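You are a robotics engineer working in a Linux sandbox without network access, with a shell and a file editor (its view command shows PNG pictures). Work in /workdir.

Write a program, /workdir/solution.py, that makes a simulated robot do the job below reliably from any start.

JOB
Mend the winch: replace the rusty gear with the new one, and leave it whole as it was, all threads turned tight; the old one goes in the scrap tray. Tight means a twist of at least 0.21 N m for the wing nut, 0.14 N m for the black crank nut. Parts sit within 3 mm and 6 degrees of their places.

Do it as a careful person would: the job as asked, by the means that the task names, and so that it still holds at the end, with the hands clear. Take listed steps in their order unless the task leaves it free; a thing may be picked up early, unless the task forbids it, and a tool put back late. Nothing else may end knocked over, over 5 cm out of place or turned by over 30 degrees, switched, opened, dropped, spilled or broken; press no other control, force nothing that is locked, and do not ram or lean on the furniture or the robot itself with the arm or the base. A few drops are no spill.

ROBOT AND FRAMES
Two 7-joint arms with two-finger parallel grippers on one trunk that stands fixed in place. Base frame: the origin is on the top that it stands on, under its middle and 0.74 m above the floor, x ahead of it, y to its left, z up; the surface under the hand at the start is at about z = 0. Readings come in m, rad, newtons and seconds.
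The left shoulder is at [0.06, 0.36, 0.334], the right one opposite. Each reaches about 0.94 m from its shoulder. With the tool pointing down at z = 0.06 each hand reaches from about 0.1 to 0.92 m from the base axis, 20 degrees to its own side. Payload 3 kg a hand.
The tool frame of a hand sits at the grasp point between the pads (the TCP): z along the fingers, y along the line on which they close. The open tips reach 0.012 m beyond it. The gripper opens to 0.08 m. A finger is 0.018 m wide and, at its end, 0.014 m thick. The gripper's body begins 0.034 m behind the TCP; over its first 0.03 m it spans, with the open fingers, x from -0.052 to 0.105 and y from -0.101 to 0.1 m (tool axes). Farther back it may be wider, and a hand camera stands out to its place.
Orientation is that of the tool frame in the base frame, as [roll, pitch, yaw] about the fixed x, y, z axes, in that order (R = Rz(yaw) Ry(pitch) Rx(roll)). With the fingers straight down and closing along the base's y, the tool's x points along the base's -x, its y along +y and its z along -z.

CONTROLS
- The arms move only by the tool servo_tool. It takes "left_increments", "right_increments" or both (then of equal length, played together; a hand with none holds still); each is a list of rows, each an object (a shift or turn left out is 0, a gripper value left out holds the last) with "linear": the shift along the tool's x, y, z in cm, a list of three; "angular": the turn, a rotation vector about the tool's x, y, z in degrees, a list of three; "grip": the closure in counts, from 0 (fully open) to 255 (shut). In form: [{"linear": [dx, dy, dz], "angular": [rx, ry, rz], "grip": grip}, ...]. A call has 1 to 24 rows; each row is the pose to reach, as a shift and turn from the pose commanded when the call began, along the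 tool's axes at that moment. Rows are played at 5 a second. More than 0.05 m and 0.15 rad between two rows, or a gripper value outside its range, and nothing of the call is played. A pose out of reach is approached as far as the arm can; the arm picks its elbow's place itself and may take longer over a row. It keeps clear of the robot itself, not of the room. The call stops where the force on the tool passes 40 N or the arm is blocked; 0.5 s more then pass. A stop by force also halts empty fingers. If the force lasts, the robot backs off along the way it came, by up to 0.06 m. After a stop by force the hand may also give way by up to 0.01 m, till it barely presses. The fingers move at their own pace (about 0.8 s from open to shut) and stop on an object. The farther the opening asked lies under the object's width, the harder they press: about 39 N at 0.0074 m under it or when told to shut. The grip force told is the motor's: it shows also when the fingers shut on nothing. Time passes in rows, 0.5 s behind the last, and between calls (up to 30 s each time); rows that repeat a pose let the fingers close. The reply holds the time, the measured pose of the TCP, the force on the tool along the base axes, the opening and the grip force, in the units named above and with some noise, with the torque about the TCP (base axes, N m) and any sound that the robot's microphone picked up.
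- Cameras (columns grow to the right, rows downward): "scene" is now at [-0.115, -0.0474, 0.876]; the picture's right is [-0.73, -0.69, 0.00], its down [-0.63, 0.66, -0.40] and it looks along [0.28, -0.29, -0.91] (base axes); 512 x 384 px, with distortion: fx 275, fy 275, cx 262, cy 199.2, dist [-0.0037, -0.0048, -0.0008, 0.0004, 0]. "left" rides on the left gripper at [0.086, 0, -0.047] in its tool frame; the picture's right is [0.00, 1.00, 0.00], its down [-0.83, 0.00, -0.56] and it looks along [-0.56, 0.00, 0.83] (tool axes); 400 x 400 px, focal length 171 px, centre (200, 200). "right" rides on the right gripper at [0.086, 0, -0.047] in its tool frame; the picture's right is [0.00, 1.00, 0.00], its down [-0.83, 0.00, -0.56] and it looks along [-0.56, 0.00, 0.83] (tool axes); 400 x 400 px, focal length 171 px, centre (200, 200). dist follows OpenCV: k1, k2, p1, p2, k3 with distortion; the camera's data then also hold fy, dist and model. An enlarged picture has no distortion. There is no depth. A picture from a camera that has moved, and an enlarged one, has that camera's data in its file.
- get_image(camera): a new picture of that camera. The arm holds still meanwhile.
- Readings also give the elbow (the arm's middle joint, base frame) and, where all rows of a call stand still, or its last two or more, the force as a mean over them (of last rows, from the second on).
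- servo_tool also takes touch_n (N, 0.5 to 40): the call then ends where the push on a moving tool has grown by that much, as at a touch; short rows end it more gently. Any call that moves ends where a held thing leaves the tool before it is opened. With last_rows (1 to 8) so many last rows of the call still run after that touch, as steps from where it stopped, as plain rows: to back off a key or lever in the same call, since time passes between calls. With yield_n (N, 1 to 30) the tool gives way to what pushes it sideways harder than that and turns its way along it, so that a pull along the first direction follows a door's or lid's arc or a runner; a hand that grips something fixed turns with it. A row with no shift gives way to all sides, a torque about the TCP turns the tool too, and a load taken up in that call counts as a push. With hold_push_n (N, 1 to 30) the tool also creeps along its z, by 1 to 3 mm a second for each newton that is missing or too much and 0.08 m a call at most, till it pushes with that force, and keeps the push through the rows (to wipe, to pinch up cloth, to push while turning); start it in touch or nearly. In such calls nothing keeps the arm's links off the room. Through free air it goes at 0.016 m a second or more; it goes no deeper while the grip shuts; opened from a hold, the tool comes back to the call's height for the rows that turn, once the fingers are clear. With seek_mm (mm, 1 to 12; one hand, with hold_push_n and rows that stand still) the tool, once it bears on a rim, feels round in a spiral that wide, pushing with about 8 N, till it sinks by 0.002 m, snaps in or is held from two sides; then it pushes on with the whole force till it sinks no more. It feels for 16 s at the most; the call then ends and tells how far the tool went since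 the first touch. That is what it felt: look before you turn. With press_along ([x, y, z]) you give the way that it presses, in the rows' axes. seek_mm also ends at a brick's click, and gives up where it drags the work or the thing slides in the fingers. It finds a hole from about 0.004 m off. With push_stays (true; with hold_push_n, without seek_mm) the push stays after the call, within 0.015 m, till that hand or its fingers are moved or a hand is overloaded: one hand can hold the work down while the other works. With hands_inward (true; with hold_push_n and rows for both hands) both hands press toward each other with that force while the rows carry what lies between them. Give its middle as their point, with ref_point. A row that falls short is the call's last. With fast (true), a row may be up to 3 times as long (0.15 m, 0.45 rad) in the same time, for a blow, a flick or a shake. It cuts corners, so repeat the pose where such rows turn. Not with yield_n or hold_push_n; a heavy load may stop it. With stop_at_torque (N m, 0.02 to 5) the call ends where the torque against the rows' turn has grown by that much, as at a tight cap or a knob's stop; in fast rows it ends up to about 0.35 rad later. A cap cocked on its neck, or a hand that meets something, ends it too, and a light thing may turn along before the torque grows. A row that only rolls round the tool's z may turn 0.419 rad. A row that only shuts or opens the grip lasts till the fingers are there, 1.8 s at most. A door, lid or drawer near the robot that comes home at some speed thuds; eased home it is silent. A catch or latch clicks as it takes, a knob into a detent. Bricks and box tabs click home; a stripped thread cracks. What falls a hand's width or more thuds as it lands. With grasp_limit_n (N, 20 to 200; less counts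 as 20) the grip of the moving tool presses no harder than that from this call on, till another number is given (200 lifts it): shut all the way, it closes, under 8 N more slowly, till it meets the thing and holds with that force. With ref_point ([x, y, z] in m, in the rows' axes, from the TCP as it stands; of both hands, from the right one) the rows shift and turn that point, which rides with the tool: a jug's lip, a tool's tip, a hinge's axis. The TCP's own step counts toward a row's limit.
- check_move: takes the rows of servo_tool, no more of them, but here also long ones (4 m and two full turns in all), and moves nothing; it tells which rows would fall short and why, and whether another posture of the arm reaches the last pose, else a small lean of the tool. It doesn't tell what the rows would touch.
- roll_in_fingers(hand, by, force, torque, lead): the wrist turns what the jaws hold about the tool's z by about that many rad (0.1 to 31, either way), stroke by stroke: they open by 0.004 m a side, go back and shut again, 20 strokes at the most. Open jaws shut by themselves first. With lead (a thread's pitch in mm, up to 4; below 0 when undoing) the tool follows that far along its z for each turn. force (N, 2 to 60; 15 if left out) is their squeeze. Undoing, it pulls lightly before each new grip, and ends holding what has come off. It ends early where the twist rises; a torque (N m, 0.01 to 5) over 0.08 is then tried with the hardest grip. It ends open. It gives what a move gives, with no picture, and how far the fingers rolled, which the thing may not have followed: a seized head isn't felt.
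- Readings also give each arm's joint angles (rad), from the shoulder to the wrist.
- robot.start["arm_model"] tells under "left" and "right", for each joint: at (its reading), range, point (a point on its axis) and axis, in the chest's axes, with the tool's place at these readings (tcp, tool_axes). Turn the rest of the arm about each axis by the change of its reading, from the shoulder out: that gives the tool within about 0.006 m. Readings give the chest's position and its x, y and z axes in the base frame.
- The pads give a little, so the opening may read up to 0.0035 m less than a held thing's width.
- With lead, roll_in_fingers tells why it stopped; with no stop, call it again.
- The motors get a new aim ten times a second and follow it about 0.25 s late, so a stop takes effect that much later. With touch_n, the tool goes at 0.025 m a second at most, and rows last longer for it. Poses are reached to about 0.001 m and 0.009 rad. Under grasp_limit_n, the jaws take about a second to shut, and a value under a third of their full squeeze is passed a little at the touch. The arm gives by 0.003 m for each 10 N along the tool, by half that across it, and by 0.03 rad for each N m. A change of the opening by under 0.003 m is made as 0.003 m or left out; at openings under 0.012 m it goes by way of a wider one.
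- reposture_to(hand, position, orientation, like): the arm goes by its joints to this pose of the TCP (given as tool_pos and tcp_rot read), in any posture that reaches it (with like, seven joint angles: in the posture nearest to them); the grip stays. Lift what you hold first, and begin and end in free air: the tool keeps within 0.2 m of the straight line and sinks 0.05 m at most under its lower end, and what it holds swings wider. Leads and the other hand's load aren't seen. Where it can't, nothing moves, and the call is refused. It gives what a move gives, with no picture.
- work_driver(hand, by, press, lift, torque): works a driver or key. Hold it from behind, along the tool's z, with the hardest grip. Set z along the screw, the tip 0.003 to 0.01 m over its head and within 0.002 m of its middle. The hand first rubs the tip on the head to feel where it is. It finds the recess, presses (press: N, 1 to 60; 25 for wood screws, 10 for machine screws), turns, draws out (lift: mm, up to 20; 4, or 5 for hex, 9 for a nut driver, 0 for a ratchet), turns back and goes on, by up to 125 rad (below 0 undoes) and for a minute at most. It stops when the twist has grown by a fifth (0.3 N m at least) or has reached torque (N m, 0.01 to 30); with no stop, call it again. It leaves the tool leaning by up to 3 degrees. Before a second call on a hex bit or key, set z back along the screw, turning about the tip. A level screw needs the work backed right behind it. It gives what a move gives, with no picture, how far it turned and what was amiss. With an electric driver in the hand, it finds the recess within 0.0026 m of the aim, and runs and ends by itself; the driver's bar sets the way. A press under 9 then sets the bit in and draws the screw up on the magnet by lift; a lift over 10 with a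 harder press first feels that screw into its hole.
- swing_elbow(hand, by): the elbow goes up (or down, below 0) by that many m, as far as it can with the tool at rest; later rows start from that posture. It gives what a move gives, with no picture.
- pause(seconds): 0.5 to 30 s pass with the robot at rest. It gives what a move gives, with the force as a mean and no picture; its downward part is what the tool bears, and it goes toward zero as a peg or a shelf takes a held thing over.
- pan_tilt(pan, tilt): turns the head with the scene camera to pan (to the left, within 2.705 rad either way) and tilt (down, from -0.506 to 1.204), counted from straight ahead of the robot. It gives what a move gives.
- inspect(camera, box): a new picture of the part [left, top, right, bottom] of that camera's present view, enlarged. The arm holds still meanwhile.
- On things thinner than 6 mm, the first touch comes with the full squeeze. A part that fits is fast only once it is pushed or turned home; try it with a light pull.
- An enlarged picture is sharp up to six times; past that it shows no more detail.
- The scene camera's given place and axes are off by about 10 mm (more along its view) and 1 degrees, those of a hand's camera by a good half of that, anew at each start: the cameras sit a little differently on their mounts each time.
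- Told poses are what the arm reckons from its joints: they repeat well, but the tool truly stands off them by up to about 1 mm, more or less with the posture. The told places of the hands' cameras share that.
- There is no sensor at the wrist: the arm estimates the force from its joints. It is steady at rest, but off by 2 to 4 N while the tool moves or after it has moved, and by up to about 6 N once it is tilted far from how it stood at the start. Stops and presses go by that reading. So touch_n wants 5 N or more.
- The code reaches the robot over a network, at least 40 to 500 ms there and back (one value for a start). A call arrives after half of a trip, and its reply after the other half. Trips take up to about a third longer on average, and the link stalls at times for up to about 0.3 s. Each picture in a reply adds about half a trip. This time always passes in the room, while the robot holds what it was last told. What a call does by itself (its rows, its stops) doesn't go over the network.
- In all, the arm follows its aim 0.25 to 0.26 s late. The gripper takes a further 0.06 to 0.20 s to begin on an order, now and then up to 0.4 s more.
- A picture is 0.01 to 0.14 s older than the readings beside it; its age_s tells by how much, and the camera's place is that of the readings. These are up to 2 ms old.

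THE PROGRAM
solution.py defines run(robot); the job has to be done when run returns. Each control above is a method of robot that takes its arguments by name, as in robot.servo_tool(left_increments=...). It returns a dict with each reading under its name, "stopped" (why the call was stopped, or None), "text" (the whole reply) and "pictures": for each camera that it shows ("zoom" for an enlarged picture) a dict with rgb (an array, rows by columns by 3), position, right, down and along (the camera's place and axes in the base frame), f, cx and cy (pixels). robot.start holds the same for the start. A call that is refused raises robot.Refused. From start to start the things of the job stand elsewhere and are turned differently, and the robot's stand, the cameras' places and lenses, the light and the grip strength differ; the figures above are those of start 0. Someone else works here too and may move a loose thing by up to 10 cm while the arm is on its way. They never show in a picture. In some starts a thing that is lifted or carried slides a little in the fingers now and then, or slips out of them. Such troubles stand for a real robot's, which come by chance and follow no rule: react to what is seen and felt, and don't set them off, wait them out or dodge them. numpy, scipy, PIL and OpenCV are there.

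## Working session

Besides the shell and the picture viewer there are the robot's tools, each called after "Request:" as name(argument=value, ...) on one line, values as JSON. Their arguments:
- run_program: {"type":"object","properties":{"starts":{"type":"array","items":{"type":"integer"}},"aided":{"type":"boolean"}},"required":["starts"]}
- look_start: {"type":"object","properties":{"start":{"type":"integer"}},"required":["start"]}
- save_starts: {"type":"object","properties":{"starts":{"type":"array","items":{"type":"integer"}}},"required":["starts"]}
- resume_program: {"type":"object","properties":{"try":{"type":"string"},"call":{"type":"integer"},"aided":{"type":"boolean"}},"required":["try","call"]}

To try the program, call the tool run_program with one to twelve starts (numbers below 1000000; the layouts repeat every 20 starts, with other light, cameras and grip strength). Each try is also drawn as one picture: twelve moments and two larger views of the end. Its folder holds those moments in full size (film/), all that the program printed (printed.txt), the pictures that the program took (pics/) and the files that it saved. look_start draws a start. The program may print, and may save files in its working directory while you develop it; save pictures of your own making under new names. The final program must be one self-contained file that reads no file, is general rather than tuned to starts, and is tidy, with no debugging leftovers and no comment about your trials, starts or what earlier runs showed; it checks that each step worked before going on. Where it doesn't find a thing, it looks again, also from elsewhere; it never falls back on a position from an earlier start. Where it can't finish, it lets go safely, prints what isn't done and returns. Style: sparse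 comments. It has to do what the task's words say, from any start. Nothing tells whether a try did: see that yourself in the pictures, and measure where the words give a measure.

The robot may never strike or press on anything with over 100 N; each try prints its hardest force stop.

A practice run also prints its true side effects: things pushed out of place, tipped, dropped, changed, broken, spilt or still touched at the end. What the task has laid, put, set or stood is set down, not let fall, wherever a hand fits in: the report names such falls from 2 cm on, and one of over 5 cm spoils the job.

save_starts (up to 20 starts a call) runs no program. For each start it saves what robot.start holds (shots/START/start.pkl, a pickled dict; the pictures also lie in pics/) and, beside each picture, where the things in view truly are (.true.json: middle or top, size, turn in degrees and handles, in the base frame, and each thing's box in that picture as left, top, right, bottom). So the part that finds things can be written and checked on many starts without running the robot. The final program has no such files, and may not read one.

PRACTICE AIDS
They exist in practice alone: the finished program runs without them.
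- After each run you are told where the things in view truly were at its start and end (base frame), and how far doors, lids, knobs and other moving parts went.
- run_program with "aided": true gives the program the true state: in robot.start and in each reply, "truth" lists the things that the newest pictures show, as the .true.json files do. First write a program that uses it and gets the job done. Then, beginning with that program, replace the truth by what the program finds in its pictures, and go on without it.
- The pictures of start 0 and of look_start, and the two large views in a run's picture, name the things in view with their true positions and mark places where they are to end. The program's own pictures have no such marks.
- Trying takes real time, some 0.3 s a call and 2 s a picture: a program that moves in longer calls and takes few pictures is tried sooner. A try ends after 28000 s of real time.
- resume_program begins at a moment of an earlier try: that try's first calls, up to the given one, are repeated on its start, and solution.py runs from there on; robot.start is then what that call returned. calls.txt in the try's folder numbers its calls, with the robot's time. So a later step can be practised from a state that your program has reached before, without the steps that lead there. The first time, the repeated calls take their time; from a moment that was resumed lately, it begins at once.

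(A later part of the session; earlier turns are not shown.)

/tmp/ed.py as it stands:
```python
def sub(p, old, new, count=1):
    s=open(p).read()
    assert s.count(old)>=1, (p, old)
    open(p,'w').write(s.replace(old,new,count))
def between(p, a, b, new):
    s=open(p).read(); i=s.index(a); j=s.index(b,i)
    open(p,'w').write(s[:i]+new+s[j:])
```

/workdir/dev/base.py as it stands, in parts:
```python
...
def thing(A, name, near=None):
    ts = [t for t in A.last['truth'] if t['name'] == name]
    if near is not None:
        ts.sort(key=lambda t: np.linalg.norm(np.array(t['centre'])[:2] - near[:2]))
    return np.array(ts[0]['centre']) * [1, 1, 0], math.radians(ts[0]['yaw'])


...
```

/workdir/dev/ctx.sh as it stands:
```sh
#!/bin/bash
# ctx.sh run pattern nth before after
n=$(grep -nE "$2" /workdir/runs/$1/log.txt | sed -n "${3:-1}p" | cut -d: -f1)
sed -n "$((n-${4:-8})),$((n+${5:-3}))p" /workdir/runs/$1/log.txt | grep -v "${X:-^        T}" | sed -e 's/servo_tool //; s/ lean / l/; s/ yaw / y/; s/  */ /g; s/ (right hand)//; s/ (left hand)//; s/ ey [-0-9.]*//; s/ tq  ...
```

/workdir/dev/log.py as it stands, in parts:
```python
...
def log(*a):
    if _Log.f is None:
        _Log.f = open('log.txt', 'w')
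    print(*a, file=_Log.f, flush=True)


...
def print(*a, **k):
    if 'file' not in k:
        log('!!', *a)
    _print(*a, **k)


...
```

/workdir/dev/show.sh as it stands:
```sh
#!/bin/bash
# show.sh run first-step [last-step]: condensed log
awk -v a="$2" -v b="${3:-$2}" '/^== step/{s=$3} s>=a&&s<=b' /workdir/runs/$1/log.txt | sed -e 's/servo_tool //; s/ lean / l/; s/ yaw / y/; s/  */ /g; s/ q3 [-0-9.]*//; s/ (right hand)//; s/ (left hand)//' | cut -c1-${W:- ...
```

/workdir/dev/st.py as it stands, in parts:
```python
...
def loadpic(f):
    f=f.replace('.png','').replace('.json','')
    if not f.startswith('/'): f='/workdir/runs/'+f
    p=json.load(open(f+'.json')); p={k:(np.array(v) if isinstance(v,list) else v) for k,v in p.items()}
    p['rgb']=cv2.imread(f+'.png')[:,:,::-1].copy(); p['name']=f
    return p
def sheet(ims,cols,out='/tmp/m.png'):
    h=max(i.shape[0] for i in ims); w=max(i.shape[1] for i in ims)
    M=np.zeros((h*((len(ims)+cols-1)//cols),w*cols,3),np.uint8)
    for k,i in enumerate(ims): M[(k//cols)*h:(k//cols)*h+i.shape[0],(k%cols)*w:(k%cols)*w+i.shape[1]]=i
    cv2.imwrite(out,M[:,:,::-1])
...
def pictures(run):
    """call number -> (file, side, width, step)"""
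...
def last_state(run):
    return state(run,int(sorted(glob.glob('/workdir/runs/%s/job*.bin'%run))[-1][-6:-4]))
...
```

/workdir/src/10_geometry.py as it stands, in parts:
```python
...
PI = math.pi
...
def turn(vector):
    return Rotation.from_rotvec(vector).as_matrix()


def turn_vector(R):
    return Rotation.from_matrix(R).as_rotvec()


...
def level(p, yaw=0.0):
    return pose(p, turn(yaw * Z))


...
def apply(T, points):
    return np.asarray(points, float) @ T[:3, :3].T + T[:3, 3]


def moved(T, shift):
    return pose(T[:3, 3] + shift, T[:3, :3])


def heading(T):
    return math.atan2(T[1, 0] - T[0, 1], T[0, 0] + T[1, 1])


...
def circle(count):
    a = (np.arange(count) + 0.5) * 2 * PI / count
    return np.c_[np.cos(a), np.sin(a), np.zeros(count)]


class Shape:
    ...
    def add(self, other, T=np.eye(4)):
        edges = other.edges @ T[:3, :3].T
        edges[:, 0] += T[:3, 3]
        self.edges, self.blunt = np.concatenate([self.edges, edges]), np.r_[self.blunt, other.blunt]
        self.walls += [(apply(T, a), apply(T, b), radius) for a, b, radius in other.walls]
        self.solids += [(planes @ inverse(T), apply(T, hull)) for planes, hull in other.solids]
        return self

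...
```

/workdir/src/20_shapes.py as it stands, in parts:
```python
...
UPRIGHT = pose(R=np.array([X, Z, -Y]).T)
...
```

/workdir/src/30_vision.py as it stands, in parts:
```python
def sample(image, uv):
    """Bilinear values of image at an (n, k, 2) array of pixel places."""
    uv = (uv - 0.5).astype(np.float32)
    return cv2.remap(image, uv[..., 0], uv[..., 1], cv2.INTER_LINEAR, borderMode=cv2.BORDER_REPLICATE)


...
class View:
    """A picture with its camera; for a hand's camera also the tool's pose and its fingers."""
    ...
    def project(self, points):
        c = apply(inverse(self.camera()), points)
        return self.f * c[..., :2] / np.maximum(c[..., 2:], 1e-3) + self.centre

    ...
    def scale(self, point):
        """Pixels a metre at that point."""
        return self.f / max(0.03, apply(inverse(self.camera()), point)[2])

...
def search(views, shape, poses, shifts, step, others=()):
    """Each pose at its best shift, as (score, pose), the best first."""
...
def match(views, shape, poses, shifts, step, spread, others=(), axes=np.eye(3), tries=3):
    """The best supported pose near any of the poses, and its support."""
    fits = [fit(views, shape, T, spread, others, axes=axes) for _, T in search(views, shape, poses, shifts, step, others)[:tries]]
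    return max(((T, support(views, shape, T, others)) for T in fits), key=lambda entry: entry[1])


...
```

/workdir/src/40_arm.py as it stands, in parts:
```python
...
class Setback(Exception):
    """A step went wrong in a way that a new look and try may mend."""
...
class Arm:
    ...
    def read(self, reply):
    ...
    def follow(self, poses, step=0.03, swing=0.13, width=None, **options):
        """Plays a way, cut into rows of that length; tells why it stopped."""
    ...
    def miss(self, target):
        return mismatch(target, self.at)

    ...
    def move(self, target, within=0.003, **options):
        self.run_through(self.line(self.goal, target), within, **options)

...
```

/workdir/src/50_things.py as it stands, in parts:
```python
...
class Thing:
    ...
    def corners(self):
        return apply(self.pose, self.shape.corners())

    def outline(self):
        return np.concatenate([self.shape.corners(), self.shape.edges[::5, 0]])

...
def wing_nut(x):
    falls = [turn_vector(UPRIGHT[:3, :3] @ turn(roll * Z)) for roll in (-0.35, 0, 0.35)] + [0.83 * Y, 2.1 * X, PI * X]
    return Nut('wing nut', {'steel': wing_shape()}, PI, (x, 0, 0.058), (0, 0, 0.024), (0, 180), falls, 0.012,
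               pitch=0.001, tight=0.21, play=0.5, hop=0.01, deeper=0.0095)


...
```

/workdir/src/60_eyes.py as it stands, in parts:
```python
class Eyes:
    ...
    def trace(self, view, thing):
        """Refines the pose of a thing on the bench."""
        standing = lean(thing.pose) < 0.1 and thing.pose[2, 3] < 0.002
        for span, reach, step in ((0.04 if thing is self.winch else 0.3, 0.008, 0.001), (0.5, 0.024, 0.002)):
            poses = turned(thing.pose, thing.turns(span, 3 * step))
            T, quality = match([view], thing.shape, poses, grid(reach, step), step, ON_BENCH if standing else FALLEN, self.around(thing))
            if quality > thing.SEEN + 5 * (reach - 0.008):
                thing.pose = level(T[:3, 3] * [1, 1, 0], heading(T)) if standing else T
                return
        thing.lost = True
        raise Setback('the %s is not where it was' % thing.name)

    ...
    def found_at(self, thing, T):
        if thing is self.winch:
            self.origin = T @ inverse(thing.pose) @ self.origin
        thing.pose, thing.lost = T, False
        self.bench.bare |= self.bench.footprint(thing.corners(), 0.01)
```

View /tmp/m.png

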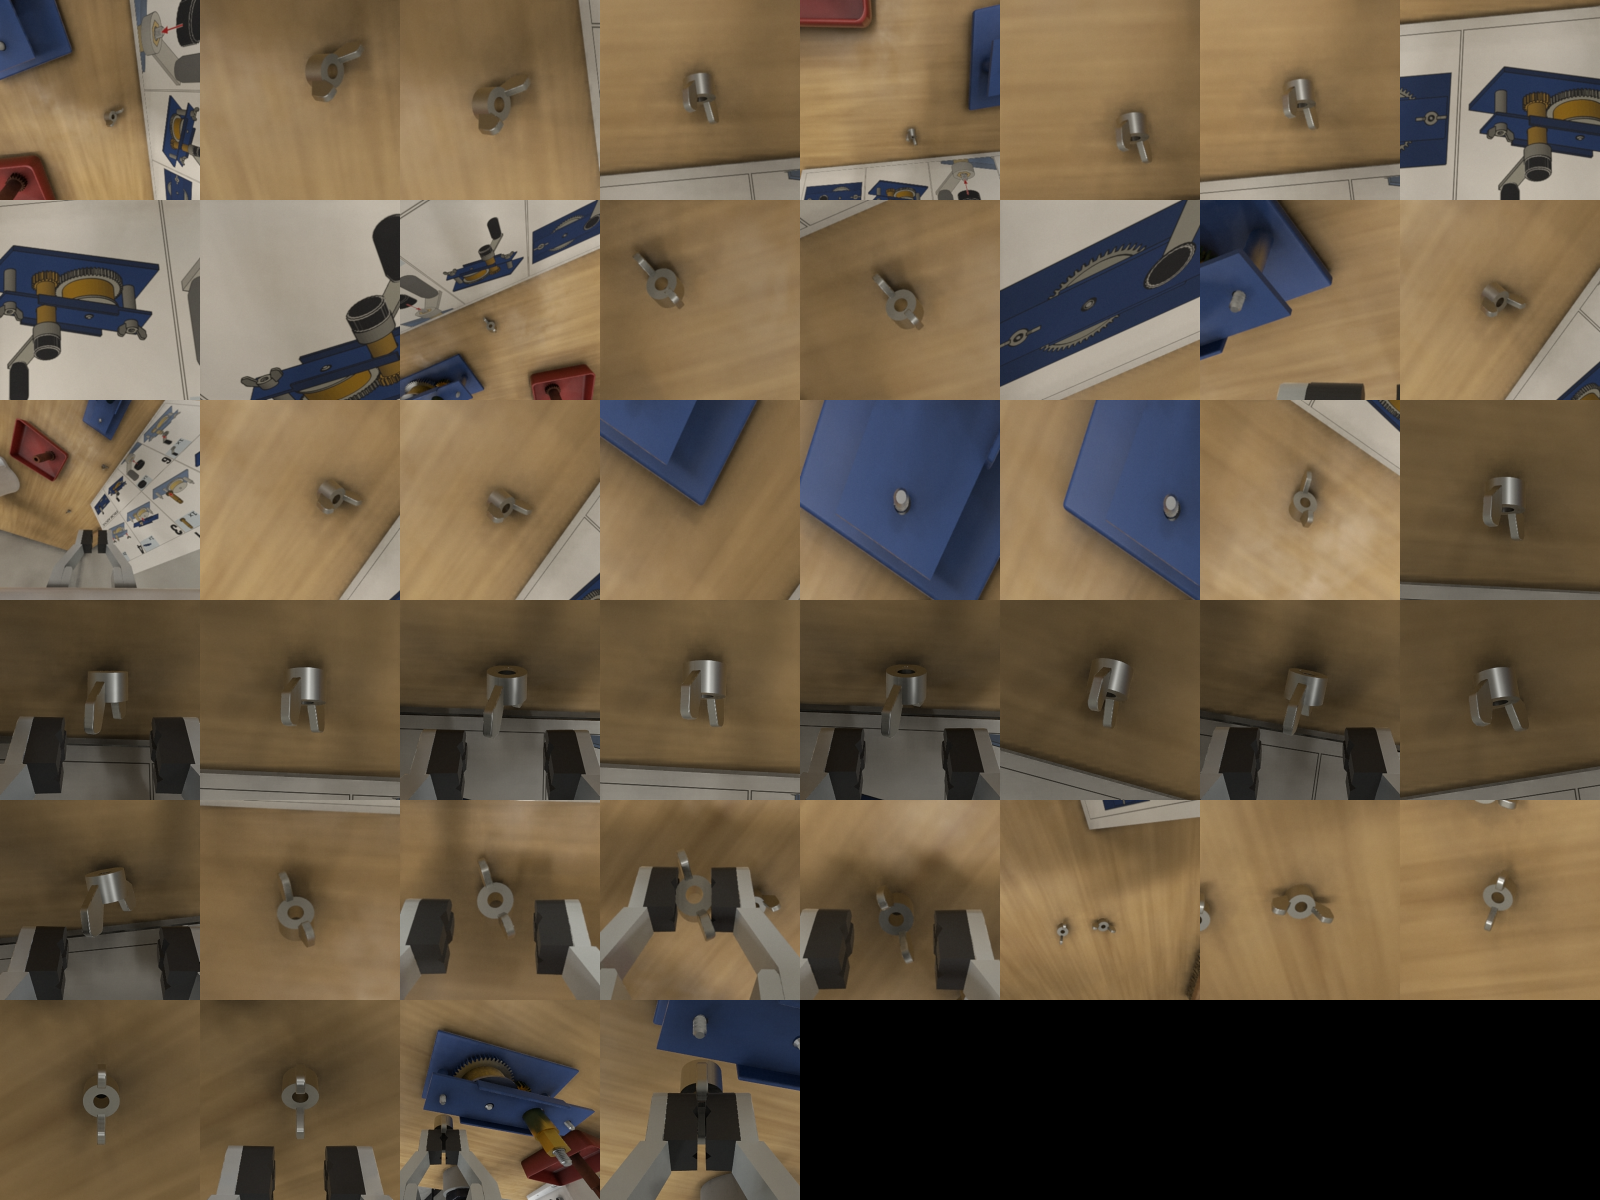

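```bash
cd /workdir && X=NOTHING W=170 dev/ctx.sh 067_start249 'fell short' 1 10 6;  cat > /tmp/e.py <<'E'
exec(open('/tmp/ed.py').read())
p='src/50_things.py'
sub(p,"""    falls = [turn_vector(UPRIGHT[:3, :3] @ turn(roll * Z)) for roll in (-0.35, 0, 0.35)] + [0.83 * Y, 2.1 * X, PI * X]
""","""    falls = [turn_vector(turn(fall) @ turn(roll * Z)) for fall in (1.57 * X, 0.83 * Y) for roll in (-0.35, 0, 0.35)] + [2.1 * X, PI * X]
""")
sub(p,"""    def outline(self):""",'''    def place(self, T):
        """Notes a pose that a picture gave, kept from sinking into the bench."""
        self.pose, self.lost = moved(T, -apply(T, self.shape.corners())[:, 2].min().clip(None, 0) * Z), False

    def outline(self):''')
p='src/60_eyes.py'
sub(p,"""                thing.pose = level(T[:3, 3] * [1, 1, 0], heading(T)) if standing else T
                return
""","""                return thing.place(level(T[:3, 3] * [1, 1, 0], heading(T)) if standing else T)
""")
sub(p,"""        thing.pose, thing.lost = T, False
""","""        thing.place(T)
""")
E
python3 /tmp/e.py
```

```text
 match n298 [422.9 -370.0 0.0] y147.6 l0.0 q 0.43 (0.2s)
 match n298 [424.2 -371.0 -2.0] y148.3 l0.4 q 0.61 (0.9s)
 second 0.66 [424.2 -371.0 -2.0] y148.3 l0.4
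 > start_thread wing nut
 > choose wing nut 
 plan ('right', '[0.0 0.0 24.0] y180.0 l0.0', '[280.4 171.2 58.0] yaw -82.9 lean 0.0')
 > grasp right wing nut 
 #580 left_=8 t1230 [369.7 -69.9 174.1] y-26.0 l5.5 f[-1. -1. 2.] w 33.1 q3 -0.33 q2 0.16
 #581 left_=8 t1233 [347.2 157.5 155.1] y-31.6 l5.2 f[-0. -1. 2.] w 33.1 q3 -0.49 q2 -0.28
 #582 left_=9 t1236 [372.3 -72.6 200.0] y-26.3 l0.2 f[-1. 0. 2.] w 33.1 q3 -0.25 q2 0.14
!! Trying again: the left arm fell short
 > recover
 > start_thread wing nut
 > choose wing nut 
 plan ('right', '[0.0 0.0 24.0] y180.0 l0.0', '[280.4 171.2 58.0] yaw -82.9 lean 0.0')
 > grasp right wing nut 
 #583 left_=6 t1238 [354.4 98.9 200.4] y-31.6 l0.2 f[-2. -2. 1.] w 33.1 q3 -0.41 q2 -0.26
```

```bash
cd /workdir && X=NOTHING W=170 dev/ctx.sh 067_start249 'fell short' 1 60 14 | grep -E '#' | grep -v inspect
```

```text
 #555 swing_elbow hand=left by=0.2 t1190 [382.1 -69.4 35.3] y-175.8 l27.9 f[-3. -2. 1.] w 13.3 q3 0.29 q2 0.55
 #556 left_=1 t1190 [381.9 -69.4 58.8] y-175.8 l27.9 f[-0. -2. 1.] w 13.3 q3 0.31 q2 0.48
 #557 left_=16 t1194 [428.4 -378.4 77.7] y125.5 l25.8 f[ 2. -2. -0.] w 13.1 q3 0.62 q2 1.18
 #558 swing_elbow hand=left by=0.2 t1196 [428.5 -378.4 77.3] y125.4 l25.5 f[ 2. -0. 2.] w 13.1 q3 0.17 q2 1.06
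 #561 left_=1 t1199 [428.5 -378.5 77.2] y125.4 l25.5 f[ 2. -0. 2.] w 13.1 q3 0.17 q2 1.06
 #562 left_=2 t1200 [428.9 -378.9 38.6] y125.2 l25.6 f[1. 1. 2.] w 13.1 q3 0.16 q2 1.15
 #563 left_=9 touch=6 t1202 [429.0 -378.6 16.7] y125.4 l25.5 f[-1. -2. 1.] w 13.1 q3 0.16 q2 1.21 STOP row 8: touch; line
 #564 left_=1 t1204 [429.0 -378.5 16.6] y125.3 l25.5 f[-1. -2. 1.] w 27.0 q3 0.16 q2 1.21
 #565 left_=1 t1205 [428.7 -378.7 46.8] y125.4 l25.5 f[ 1. -2. 2.] w 27.0 q3 0.17 q2 1.13
 #568 left_=1 t1208 [428.6 -378.7 46.7] y125.4 l25.5 f[ 1. -2. 2.] w 33.1 q3 0.17 q2 1.13
 #569 left_=4 t1209 [428.8 -377.3 154.4] y125.3 l25.5 f[-0. -2. -1.] w 33.1 q3 0.24 q2 0.92
 #570 left_=4 t1211 [428.7 -378.7 155.9] y125.3 l5.4 f[-1. -1. -0.] w 33.1 q3 0.30 q2 1.27
 #571 swing_elbow hand=left by=0.2 t1212 [428.5 -378.7 155.5] y125.3 l5.4 f[-1. -1. -1.] w 33.1 q3 0.30 q2 1.27
 #572 left_=18 t1216 [392.3 -296.5 192.5] y-107.7 l5.6 f[-1. 1. -1.] w 33.1 q3 0.02 q2 0.67
 #577 left_=14 t1225 [392.2 -296.9 192.2] y-10.5 l5.2 f[ 0. -0. 1.] w 33.1 q3 -0.28 q2 0.70
 #580 left_=8 t1230 [369.7 -69.9 174.1] y-26.0 l5.5 f[-1. -1. 2.] w 33.1 q3 -0.33 q2 0.16
 #581 left_=8 t1233 [347.2 157.5 155.1] y-31.6 l5.2 f[-0. -1. 2.] w 33.1 q3 -0.49 q2 -0.28
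 #582 left_=9 t1236 [372.3 -72.6 200.0] y-26.3 l0.2 f[-1. 0. 2.] w 33.1 q3 -0.25 q2 0.14
 #583 left_=6 t1238 [354.4 98.9 200.4] y-31.6 l0.2 f[-2. -2. 1.] w 33.1 q3 -0.41 q2 -0.26
 #584 left_=6 t1240 [362.7 260.7 201.1] y-26.3 l0.2 f[-2. -1. 0.] w 33.1 q3 -0.55 q2 -0.56
 #585 swing_elbow hand=left by=0.2 t1241 [362.8 260.9 201.0] y-26.3 l0.3 f[-2. -3. -1.] w 33.1 q3 -0.41 q2 -0.53
 #586 left_=7 t1243 [363.5 454.9 201.2] y-9.3 l0.3 f[-2. -0. 1.] w 33.1 q3 -0.64 q2 -0.59
 #587 swing_elbow hand=left by=0.2 t1244 [363.6 454.6 201.1] y-9.2 l0.2 f[-1. 0. 1.] w 33.1 q3 -0.28 q2 -0.52
 #588 left_=8 t1247 [299.7 610.8 331.6] y1.1 l0.2 f[-1. -0. -1.] w 33.1 q3 -0.44 q2 -0.70
 #589 swing_elbow hand=left by=0.2 t1248 [299.7 610.8 331.3] y1.1 l0.1 f[-1. 1. 1.] w 33.1 q3 -0.34 q2 -0.67
 #590 right=13 t1251 [424.7 -370.8 134.6] y-31.7 l0.3 f[-2. -1. -1.] w 16.6 q3 0.29 q2 -0.13
```

```bash
cd /workdir && cat > /tmp/e.py <<'E'
exec(open('/tmp/ed.py').read())
p='src/40_arm.py'
between(p,"        if self.miss(poses[-1]) > max(within, 0.003):","    def move(","""        if self.miss(poses[-1]) > 0.003:
            self.goal = self.at
        if self.miss(poses[-1]) > within:
            self.follow([start, *poses[:np.argmin([self.miss(T) for T in poses])]][::-1])
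            self.goal = self.at
            raise Setback('the %s arm fell short' % self.side)

""")
E
python3 /tmp/e.py; grep -n "within=0.00[0-2]\|, 0.00[0-2])" src/*.py | head; for r in 241 242 246 250 254; do n=$(grep -c 'not where it was' runs/063_start$r/log.txt); for k in $(seq 1 $n); do echo "== $r $k"; X=NOTHING W=120 dev/ctx.sh 063_start$r 'not where it was' $k 5 0 | grep -v inspect | grep -E 'T |match|!!|#' | tail -5; done; done
```

```text
src/20_shapes.py:61:    s = Shape(0.004, 0.001).prism(outer, 0.003, 0.0345, 'top foot').rounded().outline(inner, 0.0345)
src/60_eyes.py:68:        for span, reach, step in ((0.04 if thing is self.winch else 0.3, 0.008, 0.001), (0.5, 0.024, 0.002)):
src/60_eyes.py:81:        for span, heights in ((0.1, [-0.001, 0, 0.001]), (PI, np.arange(-0.002, 0.032, 0.001) + part.seat[2, 3] - seat[2, 3])):
src/60_eyes.py:151:        lying = turned(guess, thing.turns(0.2)), grid(0.003, 0.001), FALLEN if lean(guess) > 0.05 else ON_BENCH, 0
src/60_eyes.py:155:            each = [support([one], thing.shape, fit([one], thing.shape, T, np.full(6, 0.001), others, reaches=(3, 2)), others) for one in views]
== 241 1
 #458 left_=3 t797 [409.7 80.2 47.9] y-90.0 l0.4 f[-1. 0. -1.] w 17.5 q3 -0.12 q2 0.34
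 T wing nut [0.43, -0.009, 0.01] y-92.0 t0 z0.0 & [0.291, 0.079, 0.01] y-90.0 t0 z0.0
 match n298 [402.3 77.8 0.0] y-109.8 l0.0 q 0.01 (0.1s)
 match n298 [390.3 53.8 0.0] y-110.4 l0.0 q 0.06 (0.2s)
!! Trying again: the wing nut is not where it was
== 241 2
 #710 left_=1 t1200 [441.0 55.5 134.9] y-129.3 l43.7 f[-2. 1. -4.] w 44.9 q3 0.06 q2 0.29
 #711 left_=4 t1202 [440.8 55.8 44.4] y-129.0 l43.9 f[-2. 2. -5.] w 44.9 q3 -0.00 q2 0.51
 match n440 [453.7 70.8 16.2] y55.6 l88.0 q 0.45 (0.2s)
 match n440 [453.7 70.8 16.2] y55.6 l88.0 q 0.45 (0.3s)
!! Trying again: the crank is not where it was
== 242 1
 #450 right=1 t913 [270.3 60.0 42.9] y113.4 l0.4 f[-0. -0. 0.] w 66.1 q3 -0.01 q2 0.39
 T winch cover plate [0.271, 0.06, 0.006] y-66.0 t0 z0.0
 match n1074 [270.5 60.9 12.3] y-29.9 l178.8 q 0.46 (0.5s)
 match n1074 [270.4 60.9 12.2] y-35.2 l178.6 q 0.46 (0.4s)
!! Trying again: the cover plate is not where it was
== 242 2
 T wing nut [0.445, 0.088, 0.01] y-72.0 t0 z0.0 & [0.45, -0.6, 0.01] y-180.0 t0 z0.0
 #533 right=1 t1044 [452.2 92.0 45.9] y114.5 l30.9 f[-2. 2. 1.] w 30.4 q3 0.19 q2 0.62
 match n298 [444.9 88.8 0.0] y-157.2 l0.0 q 0.37 (0.1s)
 match n298 [445.0 88.8 0.0] y-157.2 l0.0 q 0.37 (0.2s)
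!! Trying again: the wing nut is not where it was
== 242 3
 #917 right=22 t1706 [278.5 -99.6 134.0] y64.7 l0.4 f[-0. 1. -0.] w 42.7 q3 0.42 q2 -0.20
 #918 right=1 t1707 [281.7 -100.1 135.0] y64.2 l0.4 f[-0. 1. 0.] w 42.7 q3 0.41 q2 -0.20
 match n132 [283.6 -98.0 0.0] y124.2 l0.0 q 0.41 (0.1s)
 match n132 [283.6 -98.0 0.0] y124.2 l0.0 q 0.41 (0.1s)
!! Trying again: the black nut is not where it was
== 246 1
 #528 left_=3 t1004 [449.9 80.2 49.2] y-89.6 l0.1 f[ 1. 2. -0.] w 17.4 q3 0.23 q2 0.40
 T wing nut [0.326, -0.06, 0.067] y-50.0 t0 z0.058 & [0.404, 0.114, 0.01] y-78.0 t0 z0.0
 match n298 [443.9 72.7 -0.0] y-99.6 l0.0 q 0.02 (0.2s)
 match n298 [433.7 54.5 0.0] y-69.0 l0.0 q 0.07 (0.2s)
!! Trying again: the wing nut is not where it was
== 250 1
 #409 right=1 t759 [409.0 -180.9 42.6] y63.1 l0.8 f[-1. 1. -1.] w 66.0 q3 0.04 q2 0.27
 T winch cover plate [0.41, -0.18, 0.006] y-117.0 t0 z0.0
 match n1074 [410.6 -179.9 11.7] y-140.8 l179.9 q 0.45 (0.6s)
 match n1074 [409.8 -181.6 11.8] y-129.4 l179.5 q 0.41 (0.4s)
!! Trying again: the cover plate is not where it was
== 254 1
 T rusty gear [0.321, 0.155, 0.056] y-85.0 t0 z0.012
 #86 right=2 t114 [324.5 102.8 89.1] y95.1 l28.7 f[ 0. 1. -3.] w 60.0 q3 0.22 q2 0.38
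 match n3034 [318.8 186.6 -1.2] y-84.6 l0.2 q 0.38 (0.6s)
 match n3034 [318.8 186.1 -1.1] y-84.6 l0.2 q 0.38 (1.1s)
!! Trying again: the winch is not where it was
```

```bash
cd /workdir && for r in 242 250; do echo == $r; W=110 dev/show.sh 063_start$r 8 11 | grep -E '^==|FAULT|^!!|second|plan |T winch cover|> (park|set_down|find)' | grep -v 'plan None' | awk '!/T winch cover/ || !s[$0]++' | head -34; done
```

```text
== 242
== step 8 take_off cover plate after call 277
 > park cover plate 
 plan ('right', '[-30.0 0.0 15.5] y180.0 l0.0', '[250.0 60.0 0.0] yaw -60.0 lean 0.0')
FAULT cover plate at [354.0 -294.1 68.4] y-81.0 l0.6
!! Trying again: the cover plate slipped out of the fingers
 > find cover plate
 T winch cover plate [0.354, -0.294, 0.06] y-81.0 t0 z0.054
 > park cover plate 
 plan ('right', '[-30.0 0.0 15.5] y180.0 l0.0', '[250.0 60.0 0.0] yaw -60.0 lean 0.0')
 > set_down right 
 T winch cover plate [0.251, 0.06, 0.034] y-60.0 t0 z0.028
 T winch cover plate [0.251, 0.061, 0.006] y-60.0 t0 z0.0
== step 9 scrap after call 318
 plan ('right', '[0.0 0.0 85.0] y150.0 l0.0', '[253.0 -566.7 4.0] yaw -160.9 lean 0.0')
 > set_down right 
== step 10 put_on new gear after call 349
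 plan ('right', '[0.0 0.0 85.0] y30.0 l0.0', '[359.9 -321.9 12.0] yaw 38.3 lean 0.0')
== step 11 put_on cover plate after call 382
 plan ('right', '[-30.0 0.0 15.5] y180.0 l0.0', '[354.9 -293.3 54.0] yaw -80.9 lean 0.0')
FAULT cover plate at [374.7 -143.4 69.9] y-70.7 l0.1
!! Trying again: the cover plate slipped out of the fingers
 > find cover plate
 T winch cover plate [0.365, -0.131, 0.02] y-67.0 t2 z0.011
 > second_look right cover plate 
 second 0.27 [374.1 -150.1 26.6] y-89.9 l167.7
 > second_look right cover plate 
 second 0.34 [380.7 -289.9 13.0] y-4.9 l179.6
 > second_look right cover plate 
 second 0.56 [364.9 -130.7 19.9] y159.4 l178.4
 > park cover plate 
 plan ('right', '[0.0 -0.0 -0.0] y-46.2 l178.4', '[270.0 60.0 13.2] yaw 159.4 lean 178.4')
 > set_down right 
 T winch cover plate [0.27, 0.06, 0.042] y-66.0 t2 z0.033
 T winch cover plate [0.27, 0.06, 0.013] y-66.0 t2 z0.004
== 250
== step 8 take_off cover plate after call 279
 > park cover plate 
 plan ('right', '[-30.0 0.0 15.5] y180.0 l0.0', '[350.0 -240.0 0.0] yaw -150.0 lean 0.0')
 > set_down right 
FAULT cover plate at [347.8 -126.9 32.9] y-88.6 l0.1
!! Trying again: the cover plate slipped out of the fingers
 > find cover plate
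 T winch cover plate [0.347, -0.122, 0.022] y-87.0 t0 z0.016
 > second_look right cover plate 
 second 0.72 [347.3 -121.9 19.6] y84.7 l179.5
 > second_look right cover plate 
 second 0.47 [347.4 -122.6 26.7] y91.4 l174.6
== step 9 scrap after call 310
 > park rusty gear 
 plan ('right', '[0.0 0.0 85.0] y90.0 l0.0', '[210.0 0.0 0.0] yaw 30.0 lean 0.0')
 > set_down right 
 plan ('left', '[1.1 0.6 87.3] y-150.0 l18.9', '[155.8 -177.4 4.0] yaw 34.0 lean 0.0')
 > set_down left 
== step 10 put_on new gear after call 359
 plan ('right', '[0.0 0.0 85.0] y-30.0 l0.0', '[366.3 39.0 12.0] yaw 99.5 lean 0.0')
== step 11 put_on cover plate after call 387
 > park cover plate 
 plan ('right', '[-0.0 -0.0 -1.0] y8.2 l179.5', '[410.0 -180.0 12.0] yaw 54.7 lean 179.5')
 > set_down right 
 T winch cover plate [0.41, -0.18, 0.042] y-117.0 t0 z0.035
 T winch cover plate [0.41, -0.18, 0.014] y-117.0 t0 z0.007
 T winch cover plate [0.41, -0.18, 0.006] y-117.0 t0 z0.0
!! Trying again: the cover plate is not where it was
 > find cover plate
 > second_look right cover plate 
 second 0.86 [410.1 -180.1 0.0] y-117.2 l0.0
 plan ('right', '[-30.0 0.0 15.5] y180.0 l0.0', '[339.3 48.9 54.0] yaw -20.5 lean 0.0')
 T winch cover plate [0.304, -0.045, 0.139] y-21.0 t0 z0.133
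 T winch cover plate [0.339, 0.048, 0.138] y-21.0 t0 z0.132
```

```bash
cd /workdir && X=NOTHING W=120 dev/ctx.sh 063_start242 'not where it was' 3 14 8 | grep -v 'T w' ; cat > /tmp/a.py <<'E'
exec(open('/workdir/dev/st.py').read())
ims=[]
for r,c in (('063_start242',920),('063_start254',88),('063_start241',713)):
    P=pictures(r); ks=[k for k in P if k<=c][-2:]+[k for k in P if k>c][:1]
    print(ks); ims+=[cv2.imread(P[k][0])[:,:,::-1] for k in ks]
sheet(ims,3)
E
python3 /tmp/a.py
```

```text
 #910 left_=3 t1692 [276.8 -95.4 135.3] y-145.9 l2.5 f[-1. 1. -0.] w 42.2 q3 -0.05 q2 0.21
 #911 left_=5 t1693 [309.1 31.8 135.5] y-124.9 l2.1 f[-1. 1. 1.] w 42.2 q3 -0.14 q2 -0.01
 #912 left_=5 t1695 [341.0 158.1 135.7] y-98.8 l1.3 f[-1. 2. 0.] w 42.2 q3 -0.32 q2 -0.18
 #913 left_=5 t1697 [373.5 285.4 163.8] y-67.5 l0.7 f[ 0. 2. -0.] w 42.2 q3 -0.38 q2 -0.38
 #914 left_=8 t1699 [406.8 411.5 331.6] y-36.3 l0.3 f[-2. 2. 0.] w 42.2 q3 -0.38 q2 -0.67
 #915 swing_elbow hand=left by=0.2 t1700 [406.9 411.4 331.6] y-36.5 l0.4 f[-2. 2. -1.] w 42.2 q3 -0.23 q2 -0.64
 #916 check_move right=21 every row is in reach
 plan ('right', '[0.0 0.0 15.5] y-60.0 l0.0', '[358.0 -322.7 100.0] yaw 98.8 lean 0.0')
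 > grasp right black nut 
 #917 right=22 t1706 [278.5 -99.6 134.0] y64.7 l0.4 f[-0. 1. -0.] w 42.7 q3 0.42 q2 -0.20
 #918 right=1 t1707 [281.7 -100.1 135.0] y64.2 l0.4 f[-0. 1. 0.] w 42.7 q3 0.41 q2 -0.20
 #920 inspect camer=right box=[163, 137, 239, 213]
 match n132 [283.6 -98.0 0.0] y124.2 l0.0 q 0.41 (0.1s)
 match n132 [283.6 -98.0 0.0] y124.2 l0.0 q 0.41 (0.1s)
!! Trying again: the black nut is not where it was
 > recover
 > find black nut
 #921 right=5 t1711 [279.4 -99.8 200.1] y94.8 l0.1 f[-0. 2. -1.] w 42.7 q3 0.29 q2 -0.43
 > on_seat right black nut
 > guesses right black nut 0.1200
 #923 inspect camer=right box=[99, 25, 303, 229]
 #925 inspect camer=right box=[167, 119, 233, 185]
 match n132 [283.4 -97.7 0.0] y-0.0 l0.0 q 0.40 (0.1s)
[909, 920, 923]
[78, 88, 94]
[709, 713, 719]
```

View /tmp/m.png

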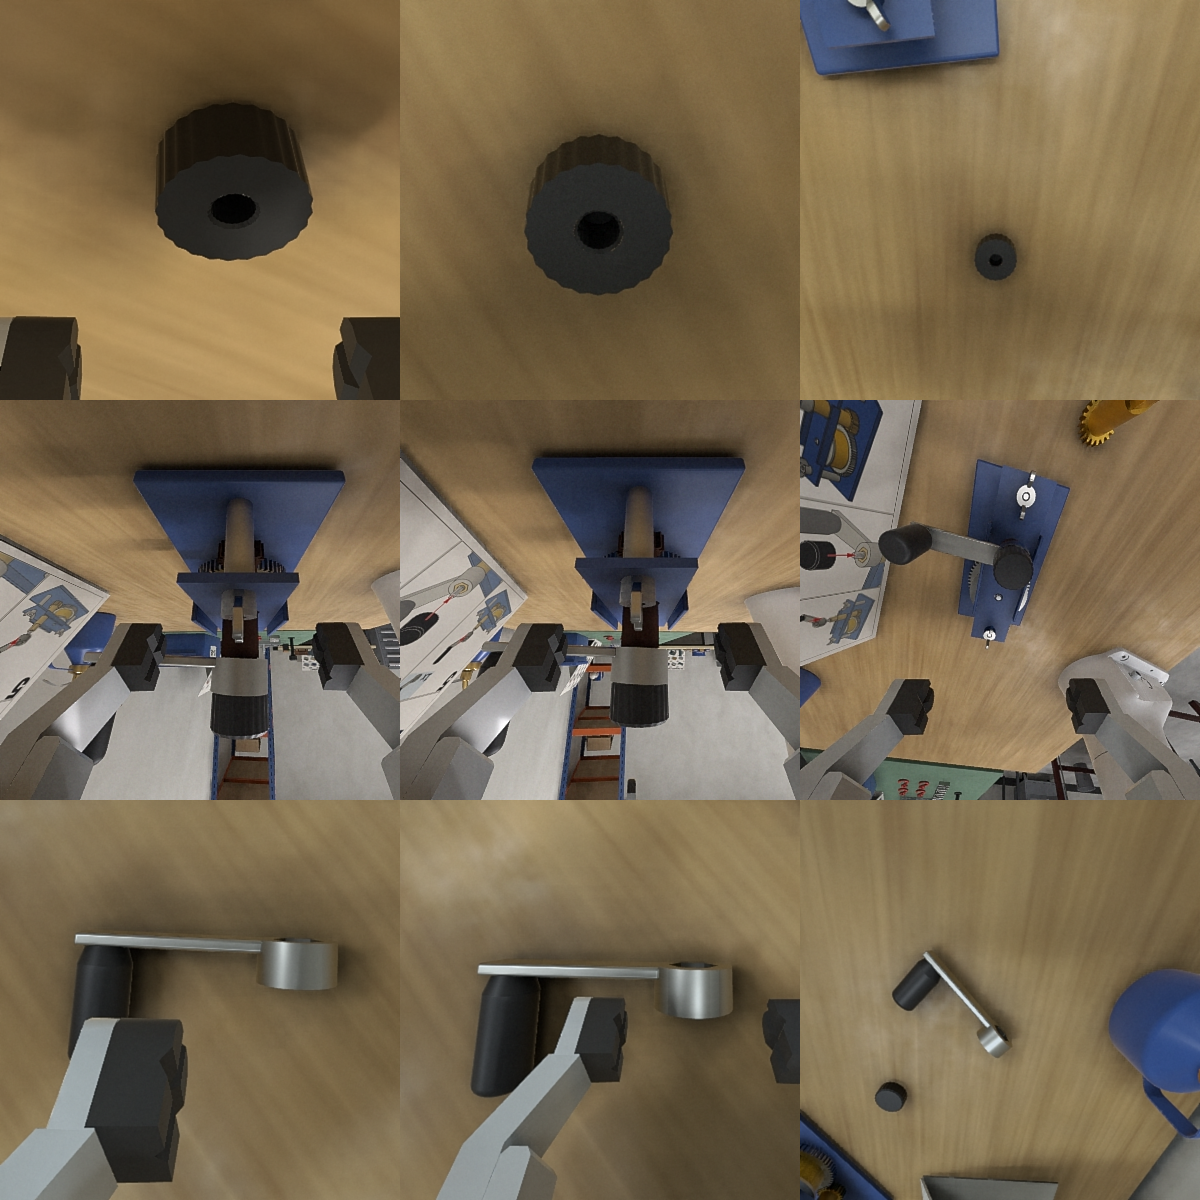

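```bash
cd /workdir && W=110 dev/show.sh 063_start242 15 | grep -E '^==|FAULT|^!!|second|plan |T black|> (park|set_down|find|start_over)|match n132' | grep -v 'plan None' | awk '!/T black/ || !s[$0]++' | head -70
```

```text
== step 15 screw_on black nut after call 776
 plan ('right', '[0.0 0.0 15.5] y0.0 l0.0', '[358.0 -322.7 100.0] yaw 38.8 lean 0.0')
 match n132 [270.0 -119.5 0.0] y90.2 l0.0 q 0.71 (0.1s)
 match n132 [270.0 -119.3 0.0] y90.2 l0.0 q 0.93 (0.1s)
FAULT black nut at [271.3 -119.2 4.9] y90.2 l0.1
!! Trying again: the black nut slipped out of the fingers
 > find black nut
 T black crank nut [0.271, -0.12, 0.008] y-121.0 t0 z0.0
 match n132 [271.3 -119.6 0.0] y0.0 l0.0 q 0.73 (0.1s)
 match n132 [279.2 -120.5 14.6] y-77.5 l87.6 q 0.33 (0.3s)
 match n132 [271.3 -119.8 14.8] y-126.1 l179.8 q 0.74 (0.3s)
 match n132 [271.3 -119.6 0.0] y0.0 l0.0 q 0.71 (0.1s)
 match n132 [284.5 -127.0 14.5] y-106.9 l89.5 q 0.31 (0.3s)
 match n132 [271.3 -119.8 14.8] y172.8 l179.9 q 0.73 (0.3s)
 match n132 [338.7 -200.1 14.5] y9.0 l88.2 q 0.63 (0.3s)
 > second_look right black nut 
 match n132 [271.2 -119.9 15.0] y156.3 l179.3 q 0.68 (0.1s)
 match n132 [271.2 -120.0 15.5] y-74.9 l178.6 q 0.71 (0.7s)
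 second 0.71 [271.2 -119.9 15.0] y156.3 l179.3
 > second_look right black nut 
 match n132 [271.1 -119.9 15.0] y-53.8 l179.6 q 0.68 (0.1s)
 match n132 [271.2 -120.0 15.6] y32.4 l178.7 q 0.70 (0.7s)
 second 0.70 [271.1 -119.9 15.0] y-53.8 l179.6
 > park black nut 
 plan ('left', '[0.0 -0.1 -0.9] y90.4 l134.6', '[276.1 -96.0 17.3] yaw 123.1 lean 102.0')
 match n132 [270.2 -120.5 15.0] y-91.5 l179.0 q 0.77 (0.1s)
 match n132 [270.8 -120.3 14.9] y-36.9 l179.2 q 0.76 (0.1s)
!! Trying again: the fingers came down on something beside the black nut
 > park black nut 
 plan ('left', '[-0.1 -0.0 2.0] y-49.8 l179.2', '[269.9 -100.1 15.0] yaw 23.1 lean 179.2')
 match n132 [270.6 -120.0 14.8] y136.8 l179.5 q 0.78 (0.1s)
 match n132 [270.7 -120.2 14.9] y-138.6 l179.4 q 0.76 (0.1s)
 > set_down left 
 T black crank nut [0.27, -0.1, 0.036] y-62.0 t1 z0.027
 match n132 [268.6 -99.8 43.7] y14.4 l179.0 q 0.68 (0.1s)
 T black crank nut [0.27, -0.1, 0.008] y-61.0 t0 z0.0
 match n132 [269.8 -100.3 15.0] y-87.7 l179.6 q 0.75 (0.1s)
 > park black nut 
 plan ('right', '[-0.0 -0.1 -0.9] y-90.4 l151.0', '[269.5 -92.8 17.3] yaw -176.4 lean 102.3')
 match n132 [270.7 -100.4 15.0] y-133.0 l179.4 q 0.78 (0.1s)
 match n132 [265.0 -96.9 14.8] y-127.4 l179.4 q 0.74 (0.1s)
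 > set_down right 
 T black crank nut [0.27, -0.1, 0.05] y-158.0 t77 z0.028
 match n132 [269.6 -91.9 48.0] y-175.9 l100.5 q 0.96 (0.1s)
 T black crank nut [0.27, -0.101, 0.02] y-156.0 t76 z-0.002
 T black crank nut [0.276, -0.1, 0.015] y-164.0 t85 z-0.006
 match n132 [275.4 -90.5 18.4] y-175.8 l102.2 q 0.52 (0.1s)
 > park black nut 
 plan ('left', '[-0.0 -2.8 9.4] y89.8 l57.5', '[272.6 -98.3 6.1] yaw 124.2 lean 24.8')
 match n132 [274.4 -93.6 18.3] y-174.9 l101.4 q 0.63 (0.1s)
 match n132 [274.9 -93.7 18.2] y-174.6 l101.9 q 0.62 (0.1s)
 > set_down left 
 T black crank nut [0.275, -0.1, 0.033] y-162.0 t85 z0.012
 T black crank nut [0.269, -0.101, 0.04] y57.0 t162 z0.026
 match n132 [261.5 -106.0 31.1] y124.2 l5.1 q 0.79 (0.1s)
 T black crank nut [0.276, -0.097, 0.016] y64.0 t134 z-0.003
 match n132 [281.9 -100.0 0.0] y124.2 l0.0 q 0.51 (0.1s)
 plan ('right', '[0.0 0.0 15.5] y-60.0 l0.0', '[358.0 -322.7 100.0] yaw 98.8 lean 0.0')
 match n132 [283.6 -98.0 0.0] y124.2 l0.0 q 0.41 (0.1s)
 match n132 [283.6 -98.0 0.0] y124.2 l0.0 q 0.41 (0.1s)
!! Trying again: the black nut is not where it was
 > find black nut
 match n132 [283.4 -97.7 0.0] y-0.0 l0.0 q 0.40 (0.1s)
 match n132 [296.7 -105.4 14.5] y-107.2 l88.9 q 0.30 (0.3s)
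 match n132 [283.4 -97.8 14.8] y24.9 l179.2 q 0.87 (0.3s)
 > second_look right black nut 
 match n132 [283.3 -98.0 15.1] y-22.2 l179.0 q 0.64 (0.1s)
 match n132 [283.2 -98.6 17.2] y-152.3 l178.5 q 0.83 (0.6s)
 second 0.83 [283.3 -98.0 15.1] y-22.2 l179.0
 > park black nut 
```

```bash
cd /workdir && sed -n '/^class View/,/def cover/p' src/30_vision.py | head -60; cat > /tmp/a.py <<'E'
exec(open('/workdir/dev/st.py').read())
res=[]
for r in sorted(glob.glob('/workdir/runs/049_*')+glob.glob('/workdir/runs/063_*')):
    r=os.path.basename(r); job=last_state(r); P=pictures(r); call=None; tilt=0; seen=set()
    for l in open('/workdir/runs/%s/log.txt'%r):
        m=re.match(r'  #(\d+) (\w+)',l)
        if m: call=int(m[1]) if m[2]=='inspect' else None
        m=re.search(r'T black.* t(\d+)',l)
        if m: tilt=int(m[1])
        m=re.search(r'match n132 \[(.*?)\] yaw \S+ lean (\S+) q (\S+)',l)
        if m and call and call in P and call not in seen and float(m[3])>.4 and abs(math.cos(math.radians(float(m[2]))))>.95:
            p=np.array(m[1].split(),float)/1000
            if p[2]>0.02: continue
            seen.add(call)
            f,side,w,step,at=P[call]
            v=View(loadpic(f),[a for a in job.arms if a.side==side][0].mount,w,at)
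            top=np.r_[p[:2],0.0155]; g=v.rgb.mean(2).astype(np.float32)
            hole,face=(np.median(sample(g,v.project(top+q*circle(12)))) for q in (0.0015,0.008))
            res.append((round(hole/face,2),r,call,tilt,round(face),round(v.scale(top)/1000,1)))
res.sort()
print(len(res)); [print(x) for x in res[:16]]; print(res[-3:])
E
python3 /tmp/a.py
```

```text
class View:
    """A picture with its camera; for a hand's camera also the tool's pose and its fingers."""

    def __init__(self, picture, mount=None, width=None, place=None):
        self.rgb = np.ascontiguousarray(picture['rgb'][:, :, :3])
        self.image = cv2.GaussianBlur(self.rgb.astype(np.float32), (0, 0), 0.8)
        self.size, self.colours = np.array(self.rgb.shape[1::-1]), colours(self.image)
        self.f, self.centre = picture['f'], np.array([picture['cx'], picture['cy']])
        self.mount, self.told, self.fingers, self.maps = mount, camera_pose(picture), None, {}
        if mount:
            self.tool = self.told @ inverse(mount.told)
            if place is not None:
                self.tool[:3, 3] = place
            if width is not None:
                self.fingers = finger_shape(width)

    def camera(self):
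        return self.tool @ self.mount.true() if self.mount else self.told

    def project(self, points):
        c = apply(inverse(self.camera()), points)
        return self.f * c[..., :2] / np.maximum(c[..., 2:], 1e-3) + self.centre

    def on_level(self, uv, z):
        T = self.camera()
        rays = np.concatenate([(uv - self.centre) / self.f, np.ones(uv.shape[:-1] + (1,))], -1) @ T[:3, :3].T
        return T[:3, 3] + rays * ((z - T[2, 3]) / np.minimum(rays[..., 2:], -1e-3))

    def inside(self, uv, margin=3):
        return ((uv > margin) & (uv < self.size - margin)).all(-1)

    def visible(self, shape, T, others=()):
        """Visible edge points of a shape (its own axes), with their pixels and normals."""
        eye = self.camera()[:3, 3]
        points, tangents = shape.seen_from(apply(inverse(T), eye))
        world = apply(T, points)
        uv = self.project(world)
        along = self.project(apply(T, points + 1e-4 * tangents)) - uv
        keep = self.inside(uv)
        if self.fingers and shape is not self.fingers:
            others = list(others) + [(self.fingers, self.tool)]
        for other, at in others:
            keep &= ~other.hides(apply(inverse(at), world), apply(inverse(at), eye))
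        return points[keep], uv[keep], unit(along[keep])[:, ::-1] * [1, -1]

    def edges(self, uv, normals, reach):
        """The clearest edge near each pixel along its normal: offset and contrast."""
        steps = np.arange(-math.ceil(reach) - 1.5, math.ceil(reach) + 1.6, 0.5)
        line = uv[:, None] + steps[:, None] * normals[:, None]
        along = (normals[:, ::-1] * [1, -1])[:, None]
        values = sum(sample(self.image, line + k * along) for k in (-1.5, 0, 1.5)) / 3
        slope = np.linalg.norm(values[:, 4:] - values[:, :-4], axis=2)
        steps, rows = steps[2:-2], np.arange(len(uv))
        contrast = slope / (values[:, 2:-2].mean(2) + 30)
        peak = (slope[:, 1:-1] >= slope[:, :-2]) & (slope[:, 1:-1] > slope[:, 2:])
        merit = peak * np.sqrt(contrast[:, 1:-1].clip(0, 0.5)) * np.exp(-0.7 * (steps[1:-1] / reach) ** 2)
        best = merit.argmax(1) + 1
        a, b, c = (slope[rows, best + k] for k in (-1, 0, 1))
        offset = steps[best] + (0.25 * (a - c) / np.minimum(a - 2 * b + c, -1e-6)).clip(-0.5, 0.5)
        return offset, contrast[rows, best] * peak[rows, best - 1]
83
(np.float32(0.07), '063_start242', 909, 134, 38, np.float64(5.2))
(np.float32(0.07), '063_start242', 952, 180, 38, np.float64(4.8))
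(np.float32(0.08), '063_start242', 920, 134, 39, np.float64(4.9))
(np.float32(0.08), '063_start242', 931, 134, 40, np.float64(5.1))
(np.float32(0.1), '063_start242', 948, 180, 29, np.float64(5.0))
(np.float32(0.13), '063_start242', 928, 134, 36, np.float64(4.5))
(np.float32(0.16), '063_start242', 925, 134, 45, np.float64(4.4))
(np.float32(0.16), '063_start242', 935, 134, 28, np.float64(5.0))
(np.float32(0.16), '063_start242', 956, 180, 73, np.float64(4.8))
(np.float32(0.89), '049_start232', 573, 0, 23, np.float64(5.0))
(np.float32(0.9), '063_start242', 785, 0, 30, np.float64(5.0))
(np.float32(0.9), '063_start246', 105, 0, 31, np.float64(5.0))
(np.float32(0.9), '063_start246', 709, 0, 27, np.float64(5.0))
(np.float32(0.94), '049_start230', 610, 0, 41, np.float64(5.1))
(np.float32(0.94), '049_start232', 89, 0, 24, np.float64(5.1))
(np.float32(0.94), '063_start250', 762, 0, 24, np.float64(5.0))
[(np.float32(1.08), '063_start241', 820, 0, 37, np.float64(5.1)), (np.float32(1.12), '049_start239', 125, 0, 45, np.float64(5.0)), (np.float32(1.13), '049_start221', 107, 0, 27, np.float64(5.1))]
```

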